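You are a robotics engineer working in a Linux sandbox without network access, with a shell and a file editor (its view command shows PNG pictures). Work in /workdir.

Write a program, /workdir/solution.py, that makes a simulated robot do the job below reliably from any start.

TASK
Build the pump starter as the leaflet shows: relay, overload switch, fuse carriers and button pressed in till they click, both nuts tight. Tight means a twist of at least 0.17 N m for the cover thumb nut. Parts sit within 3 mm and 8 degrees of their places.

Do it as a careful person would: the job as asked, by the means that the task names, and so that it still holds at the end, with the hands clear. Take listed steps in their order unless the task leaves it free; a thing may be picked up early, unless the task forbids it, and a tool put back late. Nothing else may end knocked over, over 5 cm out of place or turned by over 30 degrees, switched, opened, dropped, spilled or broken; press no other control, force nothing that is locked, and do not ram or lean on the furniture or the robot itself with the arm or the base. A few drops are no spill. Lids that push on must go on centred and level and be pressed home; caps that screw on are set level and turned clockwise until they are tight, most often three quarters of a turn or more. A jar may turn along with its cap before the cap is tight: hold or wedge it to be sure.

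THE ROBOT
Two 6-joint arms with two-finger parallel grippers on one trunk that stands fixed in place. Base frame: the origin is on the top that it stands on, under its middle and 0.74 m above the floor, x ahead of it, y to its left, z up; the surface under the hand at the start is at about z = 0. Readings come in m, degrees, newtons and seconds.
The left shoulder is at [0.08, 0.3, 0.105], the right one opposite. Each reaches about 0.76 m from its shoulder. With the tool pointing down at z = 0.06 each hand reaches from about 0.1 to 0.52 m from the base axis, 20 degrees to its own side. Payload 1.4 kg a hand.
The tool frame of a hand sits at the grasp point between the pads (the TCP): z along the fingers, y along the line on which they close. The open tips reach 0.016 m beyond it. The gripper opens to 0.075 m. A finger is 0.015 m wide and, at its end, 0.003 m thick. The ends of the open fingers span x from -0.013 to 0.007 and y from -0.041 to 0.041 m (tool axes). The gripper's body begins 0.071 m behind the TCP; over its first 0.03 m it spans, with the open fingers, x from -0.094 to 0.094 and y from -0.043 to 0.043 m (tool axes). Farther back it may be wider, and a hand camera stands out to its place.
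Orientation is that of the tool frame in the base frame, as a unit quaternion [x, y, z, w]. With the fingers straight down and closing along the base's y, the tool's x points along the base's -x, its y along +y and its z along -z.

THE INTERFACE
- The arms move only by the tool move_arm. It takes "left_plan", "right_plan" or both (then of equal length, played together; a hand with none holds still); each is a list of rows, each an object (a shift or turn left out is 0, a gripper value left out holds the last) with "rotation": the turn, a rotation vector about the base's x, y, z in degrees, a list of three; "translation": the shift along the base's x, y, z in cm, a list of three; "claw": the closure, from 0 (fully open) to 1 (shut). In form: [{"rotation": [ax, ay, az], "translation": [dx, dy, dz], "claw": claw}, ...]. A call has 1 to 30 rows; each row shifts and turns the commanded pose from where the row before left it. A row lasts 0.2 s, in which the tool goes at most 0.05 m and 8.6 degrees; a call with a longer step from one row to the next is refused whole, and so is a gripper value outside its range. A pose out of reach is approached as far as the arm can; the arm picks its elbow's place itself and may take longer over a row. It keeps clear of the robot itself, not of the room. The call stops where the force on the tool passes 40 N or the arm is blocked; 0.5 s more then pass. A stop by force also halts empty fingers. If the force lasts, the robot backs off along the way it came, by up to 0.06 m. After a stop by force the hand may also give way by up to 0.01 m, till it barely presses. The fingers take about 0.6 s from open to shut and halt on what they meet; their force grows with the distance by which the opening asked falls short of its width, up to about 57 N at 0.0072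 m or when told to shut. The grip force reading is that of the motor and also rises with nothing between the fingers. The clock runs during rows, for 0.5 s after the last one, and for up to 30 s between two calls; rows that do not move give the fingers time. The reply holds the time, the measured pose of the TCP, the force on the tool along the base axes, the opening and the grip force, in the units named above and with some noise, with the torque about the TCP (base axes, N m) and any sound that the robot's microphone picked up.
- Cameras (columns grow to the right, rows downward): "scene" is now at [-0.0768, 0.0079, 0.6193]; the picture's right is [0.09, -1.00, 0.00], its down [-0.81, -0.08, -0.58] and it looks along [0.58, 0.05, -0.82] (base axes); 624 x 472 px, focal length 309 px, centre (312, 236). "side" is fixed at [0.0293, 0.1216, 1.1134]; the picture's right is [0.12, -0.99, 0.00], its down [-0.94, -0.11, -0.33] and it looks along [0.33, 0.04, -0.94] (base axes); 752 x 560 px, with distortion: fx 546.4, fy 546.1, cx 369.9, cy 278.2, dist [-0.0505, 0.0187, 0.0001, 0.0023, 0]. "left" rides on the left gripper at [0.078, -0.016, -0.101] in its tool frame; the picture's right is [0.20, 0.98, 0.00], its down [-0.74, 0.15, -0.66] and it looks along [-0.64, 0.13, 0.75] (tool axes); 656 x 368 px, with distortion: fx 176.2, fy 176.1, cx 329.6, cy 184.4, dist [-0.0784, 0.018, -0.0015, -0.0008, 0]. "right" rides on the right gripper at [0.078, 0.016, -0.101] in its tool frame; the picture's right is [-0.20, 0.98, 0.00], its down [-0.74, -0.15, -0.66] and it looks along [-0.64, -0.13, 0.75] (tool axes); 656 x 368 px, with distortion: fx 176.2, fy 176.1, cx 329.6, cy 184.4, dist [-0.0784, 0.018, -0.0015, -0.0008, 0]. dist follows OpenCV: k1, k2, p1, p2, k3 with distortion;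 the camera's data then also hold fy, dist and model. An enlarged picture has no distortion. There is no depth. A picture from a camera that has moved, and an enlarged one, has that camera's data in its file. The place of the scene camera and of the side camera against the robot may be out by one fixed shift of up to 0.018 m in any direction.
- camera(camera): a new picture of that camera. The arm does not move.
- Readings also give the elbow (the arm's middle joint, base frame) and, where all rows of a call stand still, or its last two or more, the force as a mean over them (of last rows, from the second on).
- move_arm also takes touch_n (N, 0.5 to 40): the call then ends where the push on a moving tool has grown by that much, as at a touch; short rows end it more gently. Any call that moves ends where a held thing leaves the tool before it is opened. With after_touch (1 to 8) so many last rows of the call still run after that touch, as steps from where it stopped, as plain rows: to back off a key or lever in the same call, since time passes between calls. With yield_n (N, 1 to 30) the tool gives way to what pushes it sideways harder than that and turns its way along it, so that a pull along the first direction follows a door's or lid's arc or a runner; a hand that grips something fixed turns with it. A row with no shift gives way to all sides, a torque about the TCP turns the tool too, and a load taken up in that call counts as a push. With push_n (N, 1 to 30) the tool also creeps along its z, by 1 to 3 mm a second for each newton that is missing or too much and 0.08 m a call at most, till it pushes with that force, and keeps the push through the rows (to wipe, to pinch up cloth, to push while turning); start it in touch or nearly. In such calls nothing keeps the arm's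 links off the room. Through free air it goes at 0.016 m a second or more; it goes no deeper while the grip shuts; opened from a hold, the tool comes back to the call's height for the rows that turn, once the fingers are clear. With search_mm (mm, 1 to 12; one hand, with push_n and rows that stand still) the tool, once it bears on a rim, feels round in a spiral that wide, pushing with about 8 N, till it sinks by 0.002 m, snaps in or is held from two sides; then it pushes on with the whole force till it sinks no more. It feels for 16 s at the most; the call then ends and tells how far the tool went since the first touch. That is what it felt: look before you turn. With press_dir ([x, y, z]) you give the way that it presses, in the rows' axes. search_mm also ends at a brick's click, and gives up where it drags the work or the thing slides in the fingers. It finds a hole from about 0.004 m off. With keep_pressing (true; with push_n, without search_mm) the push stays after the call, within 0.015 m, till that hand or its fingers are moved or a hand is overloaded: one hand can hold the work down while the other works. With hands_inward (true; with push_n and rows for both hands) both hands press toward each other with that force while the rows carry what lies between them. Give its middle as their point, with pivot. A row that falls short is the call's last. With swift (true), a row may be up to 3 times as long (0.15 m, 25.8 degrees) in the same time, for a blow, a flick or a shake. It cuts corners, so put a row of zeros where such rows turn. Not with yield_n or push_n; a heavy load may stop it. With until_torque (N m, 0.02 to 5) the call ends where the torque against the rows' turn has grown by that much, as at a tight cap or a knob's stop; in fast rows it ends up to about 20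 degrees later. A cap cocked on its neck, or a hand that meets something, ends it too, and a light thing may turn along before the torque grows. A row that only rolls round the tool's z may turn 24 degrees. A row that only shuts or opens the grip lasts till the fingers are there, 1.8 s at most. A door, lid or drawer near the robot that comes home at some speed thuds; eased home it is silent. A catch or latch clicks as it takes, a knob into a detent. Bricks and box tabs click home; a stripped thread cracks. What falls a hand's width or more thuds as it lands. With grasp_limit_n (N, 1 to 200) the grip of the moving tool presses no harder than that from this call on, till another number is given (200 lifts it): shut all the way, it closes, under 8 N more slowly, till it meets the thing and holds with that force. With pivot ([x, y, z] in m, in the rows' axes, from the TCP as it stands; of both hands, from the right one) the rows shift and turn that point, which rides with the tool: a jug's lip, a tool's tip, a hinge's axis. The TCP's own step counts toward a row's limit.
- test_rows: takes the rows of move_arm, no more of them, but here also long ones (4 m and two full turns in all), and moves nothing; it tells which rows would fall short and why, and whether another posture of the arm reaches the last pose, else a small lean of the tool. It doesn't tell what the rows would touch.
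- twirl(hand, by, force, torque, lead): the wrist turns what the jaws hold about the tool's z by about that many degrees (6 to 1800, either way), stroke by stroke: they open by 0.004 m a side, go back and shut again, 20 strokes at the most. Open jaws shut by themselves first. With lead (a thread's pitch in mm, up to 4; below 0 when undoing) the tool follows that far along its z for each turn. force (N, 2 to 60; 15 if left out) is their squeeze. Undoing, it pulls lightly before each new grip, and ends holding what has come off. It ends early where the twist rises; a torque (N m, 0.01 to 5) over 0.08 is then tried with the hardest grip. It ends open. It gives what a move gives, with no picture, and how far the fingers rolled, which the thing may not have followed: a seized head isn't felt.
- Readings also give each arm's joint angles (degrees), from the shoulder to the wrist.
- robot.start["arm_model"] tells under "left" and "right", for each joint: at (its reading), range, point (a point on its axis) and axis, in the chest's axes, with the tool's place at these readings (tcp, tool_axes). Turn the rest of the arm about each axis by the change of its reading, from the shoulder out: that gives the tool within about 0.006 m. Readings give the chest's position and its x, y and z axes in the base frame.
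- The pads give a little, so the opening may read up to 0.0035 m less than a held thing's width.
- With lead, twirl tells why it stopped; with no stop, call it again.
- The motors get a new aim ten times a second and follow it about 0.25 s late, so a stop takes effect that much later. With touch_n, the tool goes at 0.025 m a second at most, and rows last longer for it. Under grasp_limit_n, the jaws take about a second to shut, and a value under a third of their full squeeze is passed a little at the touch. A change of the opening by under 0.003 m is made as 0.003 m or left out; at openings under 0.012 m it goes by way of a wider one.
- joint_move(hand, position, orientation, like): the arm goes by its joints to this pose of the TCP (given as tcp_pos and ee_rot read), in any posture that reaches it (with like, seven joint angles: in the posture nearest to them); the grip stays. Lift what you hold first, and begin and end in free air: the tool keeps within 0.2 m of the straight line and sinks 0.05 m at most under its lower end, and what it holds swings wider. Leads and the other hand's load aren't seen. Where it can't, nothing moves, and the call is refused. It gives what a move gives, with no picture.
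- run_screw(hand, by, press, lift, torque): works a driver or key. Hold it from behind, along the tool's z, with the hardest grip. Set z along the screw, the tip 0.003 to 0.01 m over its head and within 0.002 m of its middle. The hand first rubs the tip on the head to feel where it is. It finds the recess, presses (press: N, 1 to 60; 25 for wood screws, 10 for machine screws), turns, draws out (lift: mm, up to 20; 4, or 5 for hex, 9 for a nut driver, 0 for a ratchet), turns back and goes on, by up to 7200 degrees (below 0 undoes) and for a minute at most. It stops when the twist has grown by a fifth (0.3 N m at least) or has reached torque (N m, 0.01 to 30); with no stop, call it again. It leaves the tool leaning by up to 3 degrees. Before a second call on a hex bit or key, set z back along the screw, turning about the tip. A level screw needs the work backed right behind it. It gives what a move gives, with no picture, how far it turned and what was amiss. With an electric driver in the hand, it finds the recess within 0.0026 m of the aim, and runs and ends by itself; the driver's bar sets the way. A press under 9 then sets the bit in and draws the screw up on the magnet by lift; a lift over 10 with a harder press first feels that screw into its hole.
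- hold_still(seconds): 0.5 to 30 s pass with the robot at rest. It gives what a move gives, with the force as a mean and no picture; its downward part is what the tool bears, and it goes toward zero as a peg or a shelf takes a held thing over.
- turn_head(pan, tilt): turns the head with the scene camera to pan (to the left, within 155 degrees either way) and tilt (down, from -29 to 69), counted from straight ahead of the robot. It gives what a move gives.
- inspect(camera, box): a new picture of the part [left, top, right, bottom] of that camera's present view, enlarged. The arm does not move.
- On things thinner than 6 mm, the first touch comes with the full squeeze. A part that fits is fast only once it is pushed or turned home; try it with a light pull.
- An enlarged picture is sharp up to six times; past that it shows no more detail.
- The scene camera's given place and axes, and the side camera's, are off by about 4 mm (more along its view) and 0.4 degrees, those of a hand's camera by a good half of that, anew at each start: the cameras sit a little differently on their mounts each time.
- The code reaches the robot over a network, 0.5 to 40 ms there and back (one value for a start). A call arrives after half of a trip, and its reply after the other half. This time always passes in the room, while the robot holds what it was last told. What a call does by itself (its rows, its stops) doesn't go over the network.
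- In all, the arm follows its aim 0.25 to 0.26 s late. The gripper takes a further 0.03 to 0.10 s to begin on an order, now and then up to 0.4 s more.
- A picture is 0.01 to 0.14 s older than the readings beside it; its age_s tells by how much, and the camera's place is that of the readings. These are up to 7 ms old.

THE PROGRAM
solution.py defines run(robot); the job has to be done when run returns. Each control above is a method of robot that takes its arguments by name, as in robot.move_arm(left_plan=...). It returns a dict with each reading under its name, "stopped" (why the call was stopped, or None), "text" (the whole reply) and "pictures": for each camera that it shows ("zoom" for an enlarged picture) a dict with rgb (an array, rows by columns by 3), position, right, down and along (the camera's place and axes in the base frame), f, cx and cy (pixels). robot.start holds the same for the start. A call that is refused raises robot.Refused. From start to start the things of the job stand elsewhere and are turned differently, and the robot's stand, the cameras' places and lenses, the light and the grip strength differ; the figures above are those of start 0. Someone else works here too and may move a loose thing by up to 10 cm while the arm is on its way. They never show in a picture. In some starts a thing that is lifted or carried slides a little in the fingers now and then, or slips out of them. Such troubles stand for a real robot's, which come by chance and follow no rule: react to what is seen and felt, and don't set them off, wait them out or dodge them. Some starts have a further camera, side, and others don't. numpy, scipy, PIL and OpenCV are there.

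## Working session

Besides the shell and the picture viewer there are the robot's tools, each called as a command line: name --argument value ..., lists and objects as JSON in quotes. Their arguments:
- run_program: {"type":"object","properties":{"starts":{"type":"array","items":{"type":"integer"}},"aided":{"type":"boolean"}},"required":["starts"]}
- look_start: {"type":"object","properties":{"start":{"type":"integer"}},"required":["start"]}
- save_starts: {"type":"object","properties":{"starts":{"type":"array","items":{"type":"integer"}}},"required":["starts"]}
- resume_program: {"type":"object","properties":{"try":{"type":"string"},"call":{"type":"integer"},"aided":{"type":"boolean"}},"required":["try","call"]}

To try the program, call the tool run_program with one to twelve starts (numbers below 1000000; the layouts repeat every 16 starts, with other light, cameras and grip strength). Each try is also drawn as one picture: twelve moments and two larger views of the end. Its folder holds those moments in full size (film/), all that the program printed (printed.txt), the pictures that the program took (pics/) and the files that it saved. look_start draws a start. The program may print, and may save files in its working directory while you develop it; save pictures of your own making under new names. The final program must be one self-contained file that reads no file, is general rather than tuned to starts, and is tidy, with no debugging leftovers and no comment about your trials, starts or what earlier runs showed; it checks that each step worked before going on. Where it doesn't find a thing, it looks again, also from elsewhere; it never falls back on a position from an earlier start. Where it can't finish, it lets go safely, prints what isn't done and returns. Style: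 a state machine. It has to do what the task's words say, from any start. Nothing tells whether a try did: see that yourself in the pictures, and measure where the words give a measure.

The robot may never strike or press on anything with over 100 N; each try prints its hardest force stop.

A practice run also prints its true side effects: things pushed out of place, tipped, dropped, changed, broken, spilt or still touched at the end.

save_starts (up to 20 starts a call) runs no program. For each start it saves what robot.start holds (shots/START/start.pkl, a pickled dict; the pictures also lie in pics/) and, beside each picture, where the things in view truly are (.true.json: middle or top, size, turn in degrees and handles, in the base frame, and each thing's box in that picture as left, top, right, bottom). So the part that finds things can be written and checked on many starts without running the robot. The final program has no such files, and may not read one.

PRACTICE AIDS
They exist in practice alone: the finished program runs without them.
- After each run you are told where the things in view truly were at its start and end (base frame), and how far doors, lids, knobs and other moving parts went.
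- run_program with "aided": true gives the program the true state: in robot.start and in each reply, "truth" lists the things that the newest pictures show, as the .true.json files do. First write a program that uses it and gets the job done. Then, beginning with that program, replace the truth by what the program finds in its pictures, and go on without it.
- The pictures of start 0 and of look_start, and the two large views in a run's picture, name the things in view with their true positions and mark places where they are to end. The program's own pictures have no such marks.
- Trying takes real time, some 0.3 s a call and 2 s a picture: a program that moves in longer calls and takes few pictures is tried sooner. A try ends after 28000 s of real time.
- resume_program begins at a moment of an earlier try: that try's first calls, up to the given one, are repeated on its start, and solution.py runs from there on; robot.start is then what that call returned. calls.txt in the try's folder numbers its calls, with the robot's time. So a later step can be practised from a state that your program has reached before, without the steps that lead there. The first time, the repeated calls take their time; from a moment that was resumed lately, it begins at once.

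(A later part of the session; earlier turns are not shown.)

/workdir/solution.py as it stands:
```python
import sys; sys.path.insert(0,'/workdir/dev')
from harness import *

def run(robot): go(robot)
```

```bash
cd /workdir; ls; wc -l src/*.py; cat dev.sh build.sh; cat dev/harness.py
```

```text
build.sh
ctx.sh
dev
dev.sh
ev.sh
mont.py
pics
runs
shots
show.sh
solution.py
src
start0
sum.sh
   110 src/a_maths.py
   129 src/b_solids.py
   175 src/c_models.py
   228 src/d_vision.py
   123 src/e_kinematics.py
   187 src/f_search.py
   280 src/g_robot.py
   391 src/h_bench.py
   224 src/i_plan.py
   431 src/j_job.py
  2278 total
#!/bin/bash
# dev.sh 'args of go' : writes the dev stub
cat > /workdir/solution.py <<P
import sys; sys.path.insert(0,'/workdir/dev')
from harness import *
$2
def run(robot): go(robot${1:+,$1})
P
#!/bin/bash
cd /workdir; python - <<'P'
import glob
open('solution.py','w').write('\n\n\n'.join(open(f).read().strip('\n') for f in sorted(glob.glob('src/*.py')))+'\n')
P
python -m py_compile solution.py && wc -l solution.py
"""dev harness: logs calls, draws fits, pickles the job at every state for resume_program"""
import lib, io, re, traceback
from lib import *
class Spy:
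    def __init__(s,robot,n=0):
        s._r=robot; s.start=robot.start; s.Refused=robot.Refused; s.n=n; s.t0=time.time(); s.job=None; s.verbose=True; s.last=None
    def __getattr__(s,name):
        f=getattr(s._r,name)
        def call(**k):
            s.n+=1; r=f(**k); s.last=r
            if name in('camera','inspect'): return r
            side='left' if 'left_plan' in k or k.get('hand')=='left' else 'right'; rows=k.get(side+'_plan',[])
            tot=np.sum([x.get('translation',[0,0,0]) for x in rows],0)*10 if rows else ''
            opts={a:b for a,b in k.items() if 'plan' not in a and a!='press_dir'}
            snd=[l for l in r['text'].splitlines() if not re.match(r'(time|left|right|chest|head pan|stops so far|stopped in)',l)]
            print(' #%d %s%s n%d'%(s.n,'' if name=='move_arm' else name+' ',side[0],len(rows)),np.round(tot,1) if rows else '',[x['claw'] for x in rows if 'claw' in x][-1:] or '',opts or '','-> t%.0f'%r['time'],np.array(r[side+'_tcp_pos'])*1000,'F',r.get(side+'_mean force') or r[side+'_force'],'T',r[side+'_wrist_torque'],'g%.1f/%.0f'%(r[side+'_finger_gap']*1000,r[side+'_finger_force']),(r['stopped'] or '')[:110],' '.join(snd))
            return r
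        return call
def named():
    d={}
    for k,v in vars(lib).items():
        if isinstance(v,(Kind,Body)): d[k]=v
    d.update({'STEP%d'%i:s for i,s in enumerate(STEPS)}); return d
def dump(obj,path):
    ids={id(v):k for k,v in named().items()}
    class P(pickle.Pickler):
        def persistent_id(s,o): return 'robot' if isinstance(o,Spy) else ids.get(id(o))
    P(open(path,'wb')).dump(obj)
def undump(path,robot=None):
    d=named(); d['robot']=robot
    class U(pickle.Unpickler):
        def persistent_load(s,k): return d[k]
    o=U(open(path,'rb')).load()
    if isinstance(o,tuple):
        for t in o[0].bench.parts: t.__dict__.setdefault('tumbled',False)
        if o[0].transfer: o[0].transfer.__dict__.setdefault('spread',16.); o[0].transfer.__dict__.setdefault('slack',0.)
    return o
def slim(view):
    v=View.__new__(View); v.__dict__.update(view.__dict__); v.tones=v.colours=None; v.blurred={}; return v
def fat(v):
    v.colours=cv2.GaussianBlur(v.rgb.astype(np.float32),(0,0),0.8); v.tones=tone(v.colours); return v
class STUDK: outline=STUD
def watch(spy,keep=True):
    os.makedirs('fits',exist_ok=True); cnt=[0]
    def note(name,view,kind,start,pose,merit,others,extra=''):
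        cnt[0]+=1; tag='fits/%04d_%d_%s'%(spy.n,cnt[0]%10,name)
        print('      fit',tag[5:],'%.2f'%merit,six(inv(start)@pose),extra)
        cv2.imwrite(tag+'.jpg',draw(view,[(kind.body if kind is HOUSING else kind.outline,pose)],others))
        if keep: dump(dict(view=slim(view),kind=kind,start=start,pose=pose,merit=merit,others=[(b,p) for b,p in others if any(b is x for x in FINGERS.values())],
                      things=[(t.kind,t.pose) for t in spy.job.bench.standing() if t.known],arms=[(a.side,a.tool,a.gap,a.held and a.held.kind,a.grip) for a in spy.job.bench.arms]),tag+'.pkl')
    r0=lib.refit
    def refit(view,part,pose,twists,others,*a,**k):
        kind=part.kind; m,p=r0(view,part,pose,twists,others,*a,**k); note(kind.name[:5].strip(),view,kind,pose,p,m,others); return m,p
    lib.refit=refit
    s0=Bench.sight_stud
    def sight_stud(b,arm,seat,wide):
        f0=lib.fit; got=[]
        def fit(views,body,pose,twists,others,*a): f=f0(views,body,pose,twists,others,*a); got.append((views[0],f,others)); return f
        lib.fit=fit
        try: r=s0(b,arm,seat,wide)
        finally: lib.fit=f0
        v,f,o=got[0]; note('stud',v,STUDK,seat,f.pose,f.score,o,f.count); return r
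    Bench.sight_stud=sight_stud
    h0=Bench.landmark_in
    def landmark_in(b,view,*a,**k):
        f=h0(b,view,*a,**k); L=b.landmark; note('hous' if L is b.housing else 'lid',view,L.kind,L.pose,f.pose,f.score,view.among(b.scene(L)),f.count); return f
    Bench.landmark_in=landmark_in
def go(robot,resume=None,state=None,until=None,patch=None,keep=True,script=None):
    spy=Spy(robot); os.makedirs('st',exist_ok=True)
    try:
        if resume:
            run,call=resume; f=sorted(glob.glob('/workdir/runs/%s*/st/%04d_*.pkl'%(run,call)))[-1]
            job,name=undump(f,spy); spy.n=call; name=state or name
            for a in job.bench.arms: a.__dict__.setdefault('drag',np.zeros(6)); a.__dict__.setdefault('grip_merit',0.0); a.__dict__.setdefault('clicked',False)
            for k_ in ('states','tries'): job.__dict__.setdefault(k_,0)
            for t in job.bench.parts: t.__dict__.setdefault('belief',0.0)
        else: job=Job(spy); name='survey'
        spy.job=job; watch(spy,keep); k=[0]
        if patch: patch(job)
        for sname in STATES:
            def wrap(fn,sname):
                def w(self):
                    k[0]+=1
                    print('[%d] %.0fs %s'%(spy.n,time.time()-spy.t0,sname.upper()),self.todo and self.step.kind.name,
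                          '%s cost %.0f final %s tilt %.0f'%(self.arm.side,self.transfer.cost,self.transfer.final,angle_between(self.transfer.grasp[:3,2],-Z)) if sname in('approach','present','set_down') else six(inv(self.transfer.target)@self.arm.tool@self.arm.grip) if sname in('aim','retry','seat','click','thread','release') else six(inv(self.transfer.target)@self.part.pose)[:3] if sname=='tighten' else '',flush=True)
                    dump((self,sname),'st/%04d_%03d.pkl'%(spy.n,k[0]))
                    if until and until(self,sname): return None
                    return fn(self)
                return w
            setattr(Job,sname,wrap(getattr(Job,sname),sname))
        script(job,spy) if script else job.run(getattr(job,name))
    except Exception: print(traceback.format_exc())
    print('END %.0fs calls %d'%(time.time()-spy.t0,spy.n)); print(' '*2500)
import glob
STATES=[n for n in 'survey calibrate choose look_round approach grip set_down present aim hook insert retry withdraw seat click thread tighten release check recover finish give_up put_back tap take_out review'.split() if hasattr(Job,n)]
```

```bash
cd /workdir; cat src/j_job.py
```

```text
# --------------------------------------------------------------------------------------------
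# The job
# --------------------------------------------------------------------------------------------

ASIDE = ((0, 0), (0, 0), (1.5, 0), (-1.5, 0), (0, 1.4), (0, -1.4), (0, 0), (2.7, 0), (-2.7, 0), (0, 2.5), (0, -2.5))
HEAD_AIMS = ((0, 0), (35, 0), (-35, 0), (0, -18), (0, 12))
MOST_STATES, MOST_SETBACKS, MOST_STROKES = 150, 10, 70
NUT_PITCH, NUT_START, NUT_TORQUE = 1.0, 6.0, 0.3


class Job:
    """The state machine. Each state is a method that gives the next state, or None at the end."""

    def __init__(self, robot):
        self.robot = robot
        self.bench = Bench(robot, [step.kind for step in STEPS])
        self.todo = list(STEPS)
        self.part = self.transfer = self.arm = None
        self.begin_step()

    def begin_step(self):
        self.shunned, self.strokes = [], None
        self.states = self.setbacks = self.tries = 0

    @property
    def step(self):
        return self.todo[0]

    def run(self, state):
        while state:
            self.states += 1
            if self.todo and (self.states > MOST_STATES or self.setbacks > MOST_SETBACKS):
                state = self.give_up
            try:
                state = state()
            except (Setback, self.robot.Refused, ValueError) as trouble:
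                print(f"Setback: {trouble}")
                self.setbacks += 1
                state = self.recover if self.todo else self.finish if self.setbacks < 3 else None

    # Getting ready

    def survey(self):
        """Gets the arms out of the way and finds the housing and the parts."""
        bench = self.bench
        for arm in bench.arms:
            bench.swing_back(arm)
        for aim in HEAD_AIMS:
            bench.head.face(*aim)
            if bench.find_housing():
                bench.find_surroundings()
                bench.search(bench.head)
                return self.calibrate
        raise Setback("the housing is not in sight")

    def calibrate(self):
        for arm in self.bench.arms:
            if not arm.model.ready and not self.bench.calibrate(arm):
                raise Setback(f"the {arm.side} hand's camera doesn't find the housing")
        return self.choose

    # Fetching a part

    def candidates(self):
        return [part for part in self.bench.loose() if part.kind is self.step.kind and part.known]

    def choose(self):
        """Decides on the next carry."""
        if not self.todo:
            return self.finish
        bench, step = self.bench, self.step
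        carrier = next((arm for arm in bench.arms if arm.held), None)
        parts = [carrier.held] if carrier else self.candidates()
        if not parts:
            return self.look_round
        for arm in bench.arms:
            if arm is not carrier:
                arm.forget_local()
        for slack in (0.0, 2.0, 4.0):
            options = [(Route(bench, step, part, carrier, self.shunned, slack).first_transfer(), part) for part in parts]
            options = [option for option in options if option[0]]
            if options:
                self.transfer, self.part = min(options, key=lambda option: option[0].cost)
                self.arm = self.transfer.arm
                return self.approach if not carrier else self.present if self.transfer.final else self.set_down
        if carrier:
            return self.put_back
        for part in parts:
            part.lose()
        raise Setback(f"there is no way to bring the {step.kind.name} to its place")

    def look_round(self):
        """Looks for a missing part with the head and the hands' cameras; next time, also for one that has tumbled."""
        bench = self.bench
        for arm in bench.arms:
            bench.park(arm)
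        for aim in HEAD_AIMS:
            bench.head.face(*aim)
            bench.search(bench.head)
            if self.candidates():
                return self.choose
        for arm in bench.arms:
            for joints in bench.viewpoints(arm, 5):
                bench.travel(arm, joints, berth=45)
                bench.search(arm)
                if self.candidates():
                    return self.choose
        for part in bench.loose():
            if part.kind is self.step.kind:
                part.lose(tumbled=True)
        raise Setback(f"no {self.step.kind.name} is in sight")

    def approach(self):
        """Goes over the part and measures it from there."""
        bench, arm, part, transfer = self.bench, self.arm, self.part, self.transfer
        arm.open(transfer.width + transfer.spread)
        expected = part.pose
        bench.hover(arm, expected @ transfer.grasp, HOVER)
        bench.search(arm)
        if part.known and not bench.sight_part(arm, part):
            self.shun(part.pose)
            part.lose()
            bench.search(arm)
            return self.choose
        tool = part.pose @ transfer.grasp
        joints = arm.joints_for(tool)
        if (not part.known or norm(part.pose[:3, 3] - expected[:3, 3]) > 15 or joint_room(joints) < 2
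                or norm(turn_between(expected, part.pose)) > 25
                or arm_room(arm, joints, arm.gap, bench.obstacles(arm, part), 2.0) < 1 - transfer.slack):
            return self.choose
        return self.grip

    def shun(self, pose):
        """Makes the present hold at this pose of the part less welcome from now on."""
        self.shunned.append((self.arm, pose @ self.transfer.grasp))

    def take_hold(self):
        """Shuts the fingers on the part and makes sure by their gap that they have it."""
        arm, part = self.arm, self.part
        arm.squeeze(part.kind.squeeze)
        if not -5 < arm.gap - self.transfer.width < 2:
            raise Setback(f"the fingers missed the {part.kind.name}")
        arm.held, arm.grip, arm.grip_merit = part, squared(part.kind, inv(arm.tool) @ part.pose), 0.0

    def grip(self):
        """Takes the part up and measures how it sits in the fingers."""
        bench, arm, part = self.bench, self.arm, self.part
        tool = part.pose @ self.transfer.grasp
        arm.move(shift(z=PICK_LIFT - 8) @ tool)
        arm.move(tool, 10, within=1.5)
        self.take_hold()
        arm.move(shift(z=PICK_LIFT) @ arm.tool, 10)
        if bench.sight_load(arm):
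            return self.choose
        print(f"The {part.kind.name} can't be made out in the fingers, and is put back.")
        self.shun(part.pose)
        return self.leave(tool)

    def put_back(self):
        """Leaves the part where it was taken up."""
        tool = self.part.pose @ inv(self.arm.grip)
        self.shunned.append((self.arm, tool))
        self.bench.rise(self.arm)
        self.bench.hover(self.arm, tool, HOVER)
        return self.leave(tool)

    def set_down(self):
        """Leaves the part on the mat, to take it up again another way."""
        bench, arm, target = self.bench, self.arm, self.transfer.target
        arm.forget_local()
        bench.hover(arm, leaning(target @ inv(arm.grip), target) @ target @ inv(arm.grip), HOVER)
        bench.search(arm)
        if self.has_shifted() or bench.is_taken(target, self.part):
            return self.choose
        return self.leave(leaning(target @ inv(arm.grip), target) @ target @ inv(arm.grip))

    def leave(self, tool):
        """Lowers the tool to a pose in which its load stands on the mat, and lets go of that."""
        bench, arm, part = self.bench, self.arm, self.part
        arm.move(shift(z=4) @ tool, 15)
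        arm.settle()
        arm.open(arm.gap + self.transfer.spread)
        arm.held = None
        part.place(settled(part.kind, arm.tool @ arm.grip))
        arm.move(shift(z=PICK_LIFT) @ arm.tool, 15)
        if not bench.sight_part(arm, part):
            part.lose(tumbled=True)
            bench.search(arm)
        return self.choose

    def has_shifted(self):
        """Measures the load anew; tells whether it sits otherwise than this carry was planned for."""
        self.bench.sight_load(self.arm)
        change = self.transfer.grasp @ self.arm.grip
        return norm(change[:3, 3]) > 3 or norm(turn_between(np.eye(4), change)) > 6

    # Putting a part in

    def tool_for(self, pose, height=0.0):
        """The tool's pose that has the held part so high above a pose."""
        return shift(z=height) @ pose @ inv(self.arm.grip)

    def height(self):
        """How far the held part is above its seat."""
        return (self.arm.tool @ self.arm.grip)[2, 3] - self.transfer.target[2, 3]

    def present(self):
        """Brings the part to just above its seat."""
        bench, arm, step, target = self.bench, self.arm, self.step, self.transfer.target
        arm.forget_local()
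        bench.hover(arm, self.tool_for(target), (step.lift + 25, step.lift + 12, step.lift))
        bench.sight_landmark(arm, learn=True)
        if self.has_shifted():
            return self.choose
        if step.kind is NUT:
            arm.move(shift(*12 * arm.tool[:2, 0]) @ self.tool_for(target, step.lift + 4))
            target = self.transfer.target = bench.sight_stud(arm, target, wide=True)
        arm.move(self.tool_for(target, step.lift), within=1.5)
        arm.move(self.tool_for(target, step.entry + (9 if step.kind is GROMMET else 5)), 8)
        return self.aim

    def aim(self):
        """Measures the seat and the load from close by. Each new try aims a little to another side."""
        arm = self.arm
        if self.step.kind is NUT:
            self.transfer.target = self.bench.sight_stud(arm, self.transfer.target, wide=False)
        else:
            self.bench.sight_landmark(arm)
        if self.has_shifted():
            return self.withdraw
        along, across = ASIDE[self.tries % len(ASIDE)]
        closing = arm.tool[:3, 1] * (1, 1, 0)
        self.goal = shift(*(along * np.cross(closing, Z) + across * closing)) @ self.transfer.target
        self.tries += 1
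        arm.clicked = False
        return self.hook if self.step.kind is GROMMET else self.insert

    def line_up(self, pose):
        """Brings the held part to a pose in free air, until its foot is closely over the spot."""
        arm, (x, _, z) = self.arm, self.step.kind.half
        foot = [(0, 0, -z)] if self.step.kind.round else [(-x, 0, -z), (x, 0, -z)]
        for count in range(7):
            miss = apply(arm.tool @ arm.grip, foot) - apply(pose, foot)
            if norm(miss[:, :2], axis=1).max() < 0.5 + 0.08 * count and np.abs(miss[:, 2]).max() < 1.6:
                break
            arm.move(blend(arm.tool, self.tool_for(pose), 0.85), 1.5)

    def insert(self):
        """Lowers the part gently, and tells by its height whether it has gone in."""
        entry, springy = self.step.entry, self.step.finish == "click"
        self.line_up(shift(z=entry + 2.5) @ self.goal)
        self.arm.move(self.tool_for(self.goal, entry - 7.5), 1.2)
        if entry - 4 < self.height() < entry + (0.3 if springy else -1.2):
            self.arm.sink(9)
        if self.height() > entry - (1.5 if springy else 4):
            return self.retry
        return getattr(self, self.step.finish)

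    def hook(self):
        """Starts a grommet by one corner, which slides to the notch's side before it is set upright."""
        arm, entry, side = self.arm, self.step.entry, (-1) ** self.tries
        corner = shift(*CORE * (side, 1, 1))

        def leaning_by(angle, onward, depth):
            return self.goal @ shift(side * onward, 0, entry - depth) @ corner @ ry(side * angle) @ inv(corner)

        self.line_up(leaning_by(14, -2.8, -6.5))
        arm.move(self.tool_for(leaning_by(14, -2.8, 2.8)), 1.2)
        if (arm.tool - arm.aimed)[2, 3] > 2.5:
            return self.retry
        way = (14, 4.5, 2.8), (7, 4.5, 3.5), (0, 4, 6), (0, 0, 11)
        arm.follow(arm.line(*(self.tool_for(leaning_by(*place)) for place in way)), 1.2)
        return self.seat if self.height() < entry - 5 else self.retry

    def retry(self):
        """Lifts the part off its seat for another try."""
        step = self.step
        self.arm.ease_off(step.entry + (9 if step.kind is GROMMET else 5) - self.height())
        if self.tries % len(ASIDE) == 0:
            raise Setback(f"the {step.kind.name} doesn't go into its seat")
        return self.aim

    def withdraw(self):
        self.arm.move(shift(z=self.step.lift - self.height()) @ self.arm.tool, 8)
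        return self.choose

    def seat(self):
        """Bears down on a part that has only to stand in its seat, a little harder each time."""
        for below in (5, 16, 28):
            self.arm.sink(max((self.arm.aimed @ self.arm.grip - self.transfer.target)[2, 3] + below, 1))
            if self.height() < 2.5:
                return self.release
        return self.retry

    def click(self):
        """Pushes the part home, harder each time. If no click is heard, a light pull tells whether it is fast."""
        arm = self.arm
        for force in (16, 24, 30):
            if not arm.clicked:
                arm.press(force)
        if not arm.clicked and self.height() < 2:
            before = self.height()
            arm.move(shift(z=10) @ arm.tool, 2)
            arm.clicked = self.height() < before + 2
        return self.release if arm.clicked else self.retry

    def release(self):
        """Lets go of the part in its seat, upright and with no strain on the arm."""
        arm, part = self.arm, self.part
        if norm((arm.tool - arm.aimed)[:3, 3]) > 2.5:
            arm.ease_off(-1)
        if angle_between((arm.tool @ arm.grip)[:3, 2], Z) > 2.5:
            arm.move(self.tool_for(self.goal), 2)
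        arm.open(self.transfer.width + SEAT_SPREAD)
        arm.held, part.fitted = None, True
        part.place(self.transfer.target)
        return self.check

    def check(self):
        """Lifts the hand and looks whether the part sits; if it stands high, it is taken again."""
        bench, arm, part = self.bench, self.arm, self.part
        arm.move(shift(z=24) @ arm.tool, 10)
        part.fitted = part.kind is not COVER
        bench.sight_landmark(arm)
        part.fitted = True
        merit, pose = bench.sight_fitted(arm, part, (0.6, 0.6, 3))
        high = pose[2, 3] - part.pose[2, 3] > 2.5
        if merit > SURE and part.kind is not NUT and (high or angle_between(pose[:3, 2], Z) > 7):
            print(f"The {part.kind.name} isn't down in its seat, and is taken again.")
            part.place(pose)
            arm.move(pose @ self.transfer.grasp, 6, within=1.5)
            part.fitted = False
            self.take_hold()
            arm.clicked &= not high
            return getattr(self, self.step.finish)
        print(f"The {part.kind.name} is in place.")
        self.todo.pop(0)
        self.begin_step()
        return self.choose

    # Screwing a nut down

    def thread(self):
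        """Lowers the nut to the start of the thread, and lets it settle there by itself."""
        arm, part = self.arm, self.part
        arm.move(shift(z=NUT_START - self.height()) @ arm.tool, 2)
        if self.height() > NUT_START + 2.5:
            arm.sink(6)
        if self.height() > NUT_START + 2.5:
            return self.retry
        arm.open(self.transfer.width + STROKE_SPREAD)
        arm.held, part.fitted = None, True
        part.place(shift(z=NUT_START) @ self.transfer.target)
        self.strokes = self.stops = 0
        return self.tighten

    def arc(self, end, sink=0.0):
        """Joint readings that turn the hand about the nut to this angle from where it set it on."""
        arm, grasp = self.arm, self.transfer.grasp
        start = turn_between(self.part.pose @ grasp, arm.tool)[2]
        angles = np.linspace(start, end, int(abs(end - start) / 7.5) + 2)[1:]
        return arm.line(*(self.part.pose @ shift(z=-sink) @ rz(angle) @ grasp for angle in angles))

    def tighten(self):
        """One stroke. The nut is tight when the torque has ended two running and it is down on the cover."""
        bench, arm, part, transfer = self.bench, self.arm, self.part, self.transfer
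        back, onward = stroke_range(bench, arm, part.pose @ transfer.grasp, part.pose, arm.gap, bench.obstacles(arm, part))
        arm.follow(self.arc(back))
        if self.strokes % 3 == 0:
            merit, pose = bench.sight_fitted(arm, part, (1.5, 1.5, 0.5))
            if merit > SURE:
                part.place(shift(*(pose - part.pose)[:2, 3]) @ part.pose)
        height = part.pose[2, 3] - transfer.target[2, 3]
        if self.stops >= 2 and height < 2.5:
            return self.check
        if self.strokes >= MOST_STROKES or self.stops > 5:
            return self.give_up
        arm.move(part.pose @ rz(back) @ transfer.grasp, within=1.5)
        arm.squeeze(part.kind.squeeze)
        if arm.gap < transfer.width - 5:
            self.strokes = None
            part.lose(tumbled=True)
            raise Setback("the thumb nut isn't on its stud")
        rows = arm.rows(self.arc(-onward, 4.0 * (self.strokes < 2)), 20, 4.1 if height < 1 or self.stops else 8.3)
        stopped = "torque" in (arm.send(rows, until_torque=NUT_TORQUE)["stopped"] or "")
        turned = back - turn_between(part.pose @ transfer.grasp, arm.tool)[2]
        part.place(shift(z=-min(NUT_PITCH * turned / 360, height)) @ part.pose)
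        self.strokes, self.stops = self.strokes + 1, self.stops + 1 if stopped else 0
        self.states -= 1
        arm.open(transfer.width + STROKE_SPREAD)
        return self.tighten

    # Setbacks, and the end

    def recover(self):
        """Takes stock after a setback: lifts the hand clear and checks what it holds."""
        bench, arm = self.bench, self.arm
        if not bench.housing.known:
            return self.survey
        if arm is None:
            return self.calibrate
        if arm.held and arm.gap < self.transfer.width - 6:
            print(f"The {arm.held.kind.name} has slipped out of the fingers.")
            arm.held.lose(tumbled=True)
            arm.held = None
        self.shun(self.transfer.target if arm.held else self.part.pose)
        if not arm.held:
            arm.open(max(arm.gap, self.transfer.width + SEAT_SPREAD))
        if self.strokes is not None:
            return self.tighten
        bench.rise(arm)
        bench.search(arm)
        return self.choose

    def give_up(self):
        """Says what is left undone, and puts a held part back where it was taken up."""
        print("Not done: " + ", ".join(step.kind.name for step in self.todo) + ".")
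        arm, self.todo, self.setbacks = self.arm, [], 0
        if arm and arm.held:
            self.put_back()
        return self.finish

    def finish(self):
        for arm in self.bench.arms:
            self.bench.rise(arm)
            self.bench.park(arm)


def run(robot):
    job = Job(robot)
    job.run(job.survey)
```

```bash
cd /workdir; cat src/g_robot.py
```

```text
# --------------------------------------------------------------------------------------------
# Cameras and arms
# --------------------------------------------------------------------------------------------


class Setback(Exception):
    """Something didn't go as planned, and the job has to take stock again."""


class Camera:
    """A camera whose believed pose, self.pose, is kept up to date by locate()."""

    def __init__(self, robot, name):
        self.robot, self.name = robot, name
        self.lens = robot.camera(camera=name)["pictures"][name]
        self.mat = View(self.lens).mat

    def picture(self):
        view = View(self.robot.camera(camera=self.name)["pictures"][self.name])
        view.pose = self.locate(view.given)
        return view

    def pixels(self, points):
        """Where points are in the whole picture, and that picture's size."""
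        local = apply(inv(self.pose), points)
        flat = local[:, :2] / np.maximum(local[:, 2:], 20)
        square = np.minimum((flat ** 2).sum(1, keepdims=True), 3)
        k1, k2 = self.lens.get("dist", (0, 0))[:2]
        pixels = flat * (1 + k1 * square + k2 * square ** 2) * self.lens["f"] + (self.lens["cx"], self.lens["cy"])
        return pixels, np.array(np.shape(self.lens["rgb"])[1::-1])

    def close_up(self, points, margin):
        """An enlarged picture of these points and a margin round them."""
        points = np.reshape(points, (-1, 3))
        pixels, size = self.pixels(np.vstack([points + side * margin * self.pose[:3, axis]
                                              for side in (-1, 1) for axis in (0, 1)]))
        low, high = np.clip(pixels.min(0), 0, size), np.clip(pixels.max(0), 0, size)
        half = size / 2 * np.clip(((high - low) / size).max(), 1 / 6, 1)
        middle = np.clip((low + high) / 2, half, size - half)
        box = [int(round(edge)) for edge in (*(middle - half), *(middle + half))]
        view = View(self.robot.inspect(camera=self.name, box=box)["pictures"]["zoom"], self.mat)
        view.pose = self.locate(view.given)
        return view


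class Head(Camera):
    """The scene camera. It is set right by the housing, which stands level on the mat."""

    def __init__(self, robot):
        super().__init__(robot, "scene")
        self.correction = np.eye(4)
        self.home, self.aim = tuple(robot.start["head pan, tilt"]), (0, 0)
        self.locate(picture_pose(self.lens))

    def locate(self, given):
        self.given, self.pose = given, self.correction @ given
        return self.pose

    def correct(self, seen, true):
        self.correction = true @ inv(seen) @ self.correction
        self.locate(self.given)

    def face(self, pan, tilt):
        """Turns the head this far from where it looked at the start."""
        if (pan, tilt) != self.aim:
            self.robot.turn_head(pan=self.home[0] + pan, tilt=min(self.home[1] + tilt, 68))
            self.aim = pan, tilt
            self.picture()


class Calibration:
    """How an arm's true pose differs from its readings, learnt from sightings of the housing.

    The rows of the errors: the base's pose, the joints' zeros, their gains, their give under
    gravity, their play, and the tool's pose on the wrist.
    """
    USUAL = np.array([[0] * 6, [0] * 6, [0] * 6, [0, 0.1, 0.1, 0, 0.1, 0],
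                      [-0.15, -0.03, -0.03, -0.06, -0.1, -0.17], [0] * 6])
    DOUBT = np.array([[12, 12, 5, 0.5, 0.5, 0.3], [1, 2, 2.5, 3, 3, 4], [0.3] * 6,
                      [0.01, 0.15, 0.25, 0.5, 0.6, 0.01], [0.05] * 6, [1.5, 1.5, 1.5, 0.3, 0.3, 0.3]])
    MIDDLE = np.array([20, 20, 90, 70, 90, 0])

    def __init__(self, side):
        self.side, self.sightings = side, []
        self.set_errors(self.USUAL)

    @property
    def ready(self):
        return len(self.sightings) >= 3

    def set_errors(self, errors):
        self.errors = errors
        self.base, self.end = (shift(*row[:3]) @ turn(row[3:]) for row in errors[[0, 5]])

    def twist(self, joints, play):
        """How far each joint truly is from its reading."""
        _, zero, gain, give, slack, _ = self.errors
        torques = gravity_torques(self.side, links(self.side, joints))
        return zero + gain * (joints - self.MIDDLE) / 60 + give * torques + slack * play

    def links(self, joints, play=0):
        chain = [self.base @ link for link in links(self.side, joints + self.twist(joints, play))]
        return chain[:-1] + [chain[-1] @ self.end]

    def joints_for(self, tools, play=0):
        """The readings at which the tool truly has these poses."""
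        true = joints_for(self.side, inv(self.base) @ tools @ inv(self.end))
        return true - self.twist(true - self.twist(true, play), play)

    def learn(self, joints, play, in_tool, true, doubts):
        """Takes in that a thing at a true pose was seen at a pose in the tool's frame."""
        self.sightings.append((joints, play, in_tool, true, doubts))
        joints, play, in_tool, true, doubts = map(np.array, zip(*self.sightings))

        def misfit(scaled):
            self.set_errors(self.USUAL + self.DOUBT * scaled.reshape(6, 6))
            seen = self.links(joints, play)[-1] @ in_tool
            twist = np.degrees(np.cross(true[:, :3, :3], seen[:, :3, :3], axis=1).sum(2) / 2)
            return np.r_[(np.c_[seen[:, :3, 3] - true[:, :3, 3], twist] / doubts).ravel(), scaled]

        start = ((self.errors - self.USUAL) / self.DOUBT).ravel()
        misfit(least_squares(misfit, start, loss="soft_l1", f_scale=2.0, ftol=1e-4).x)


class Arm(Camera):
    """One arm with its camera. Its poses are true ones, as far as they are known.

    A joint trails its command by LAG and its link trails the joint by PLAY; drag and slack keep
    track of the side to which each does so.
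    """
    LAG, PLAY = 0.15, 0.15

    def __init__(self, robot, side):
        super().__init__(robot, side)
        self.side, self.model, self.local = side, Calibration(side), np.eye(4)
        self.held, self.grip, self.grip_merit = None, None, 0.0
        self.aimed, self.clicked = None, False
        self.drag, self.slack = np.zeros((2, 6))
        self.given_mount = self.mount = inv(self.reading_in(robot.start)) @ picture_pose(self.lens)
        self.take(robot.start)

    def reading_in(self, reply):
        reading = shift(*np.array(reply[self.side + "_tcp_pos"]) * 1000)
        reading[:3, :3] = Rotation.from_quat(reply[self.side + "_ee_rot"]).as_matrix()
        return reading

    def take(self, reply):
        """Takes in the readings of a reply."""
        self.gap = reply[self.side + "_finger_gap"] * 1000
        sounds = "".join(line for line in reply["text"].splitlines() if line.startswith("heard"))
        self.clicked |= "snap" in sounds or "click" in sounds
        self.joints = np.delete(np.array(reply[self.side + "_joint angles"], float), 2)
        self.locate(self.reading_in(reply) @ self.given_mount)

    def locate(self, given):
        self.reading = given @ inv(self.given_mount)
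        finer = joints_for(self.side, self.reading)
        if np.abs(finer - self.joints).max() < 2:
            self.joints = finer
        self.slack = np.clip(self.slack, self.joints - self.PLAY, self.joints + self.PLAY)
        self.play = (self.joints - self.slack) / self.PLAY
        self.tool = self.local @ self.model.links(self.joints, self.play)[-1]
        self.pose = self.tool @ self.mount
        return self.pose

    def correct(self, seen, true, learn):
        """Takes in that a thing seen at one pose is at the other: for here, and with learn for good."""
        in_tool = inv(self.tool) @ seen
        if learn:
            self.model.learn(self.joints, self.play, in_tool, true, (0.8, 0.8, 0.8, 0.2, 0.2, 0.2))
        self.set_local(true @ inv(self.model.links(self.joints, self.play)[-1] @ in_tool))

    def set_local(self, local):
        self.local = local
        self.locate(self.reading @ self.given_mount)

    def forget_local(self):
        self.set_local(np.eye(4))

    def links(self, joints):
        return [self.local @ link for link in self.model.links(joints)]

    def joints_for(self, tools, play=0):
        return self.model.joints_for(inv(self.local) @ tools, play)

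    def hand(self, tool, gap):
        """The hand's pieces, each a body with its pose."""
        return fingers_at(tool, gap) + [(PALMS[self.side], tool)]

    def scene(self):
        chain = self.links(self.joints)
        return self.hand(self.tool, self.gap) + [(limb, chain[link]) for link, limb in LIMBS.items()]

    def send(self, rows, **options):
        """Plays rows until they end or are stopped; gives the last reply."""
        for first in range(0, len(rows), 30):
            reply = self.robot.move_arm(**{self.side + "_plan": rows[first:first + 30]}, **options)
            self.take(reply)
            if reply["stopped"]:
                break
        return reply

    def rows(self, path, stride, swing=8.3):
        """The rows that lead from where the arm is through a list of joint readings."""
        if not np.isfinite(path).all():
            raise Setback("a pose is out of reach")
        rows, last, drag = [], self.reading, self.drag
        for before, joints in zip([self.joints, *path], path):
            self.drag = np.clip(self.drag + (joints - before) / 0.08, -1, 1)
            pose = links(self.side, joints + self.LAG * (self.drag - drag))[-1]
            step, twist = pose[:3, 3] - last[:3, 3], turn_between(last, pose)
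            count = int(max(norm(step) / stride, norm(twist) / swing)) + 1
            rows += [{"translation": (step / count / 10).tolist(), "rotation": (twist / count).tolist()}] * count
            last = pose
        for joints in path[:-1]:
            self.slack = np.clip(self.slack, joints - self.PLAY, joints + self.PLAY)
        return rows

    def line(self, *goals):
        """Joint readings along the straight ways through these poses."""
        tools = [self.tool]
        for start, goal in zip([self.tool, *goals], goals):
            count = int(max(norm(goal[:3, 3] - start[:3, 3]) / 20, norm(turn_between(start, goal)) / 7.7)) + 1
            tools += [blend(start, goal, (k + 1) / count) for k in range(count)]
        tools, self.aimed = np.array(tools[1:]), goals[-1]
        return self.joints_for(tools, np.clip((self.joints_for(tools) - self.slack) / self.PLAY, -1, 1))

    def follow(self, path, stride=20):
        """Goes through joint readings in free air."""
        stopped = self.send(self.rows(path, stride))["stopped"]
        if stopped:
            raise Setback(f"the {self.side} arm was stopped: {stopped}")

    def sweep(self, postures):
        """Goes through postures by turning the joints evenly, with a short halt at each."""
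        path, last = [], self.joints
        for posture in postures:
            tools = links(self.side, np.linspace(last, posture, 11))[-1]
            length = norm(np.diff(tools[:, :3, 3], axis=0), axis=1).max() * 10
            twist = max(norm(turn_between(a, b)) for a, b in zip(tools, tools[1:])) * 10
            path += [*np.linspace(last, posture, int(max(length / 38, twist / 8)) + 2)[1:], posture]
            last = posture
        self.follow(path, 45)
        if np.abs(self.joints - last).max() > 8:
            raise Setback(f"the {self.side} arm doesn't get to where it was sent")

    def move(self, goal, stride=20, within=None):
        """Goes straight to a pose, and goes on correcting until it is within so many mm."""
        self.follow(self.line(goal), stride)
        for _ in range(4 if within else 0):
            if norm(goal[:3, 3] - self.tool[:3, 3]) < within and norm(turn_between(self.tool, goal)) < 0.8:
                break
            self.follow(self.line(blend(self.tool, goal, 0.75)))
        if within and norm(goal[:3, 3] - self.tool[:3, 3]) > within + 4:
            raise Setback(f"the {self.side} hand doesn't get to where it was sent")

    def sink(self, depth):
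        """Aims the tool lower by this much, whether or not something holds it up."""
        aimed = shift(z=-depth) @ self.aimed
        self.move(shift(z=-depth) @ self.tool, 1.6)
        self.aimed = aimed

    def ease_off(self, rise):
        """Takes back what the last move fell short of its goal, and goes up."""
        self.move(shift(*(self.tool - self.aimed)[:3, 3]) @ shift(z=rise) @ self.tool, 5)

    def press(self, force):
        """Goes straight down until the push has grown by this force."""
        self.send([{"translation": [0, 0, -0.3]}] * 30, touch_n=force)
        self.aimed = self.tool

    def settle(self):
        """Lets the arm sink until its load stands."""
        self.send([{}] * 5, push_n=2, press_dir=[0, 0, -1])

    def open(self, gap):
        self.send([{"claw": float(np.clip(1 - gap / OPEN_GAP, 0, 1))}], grasp_limit_n=200)

    def squeeze(self, force):
        self.send([{"claw": 1.0}], grasp_limit_n=force)
```

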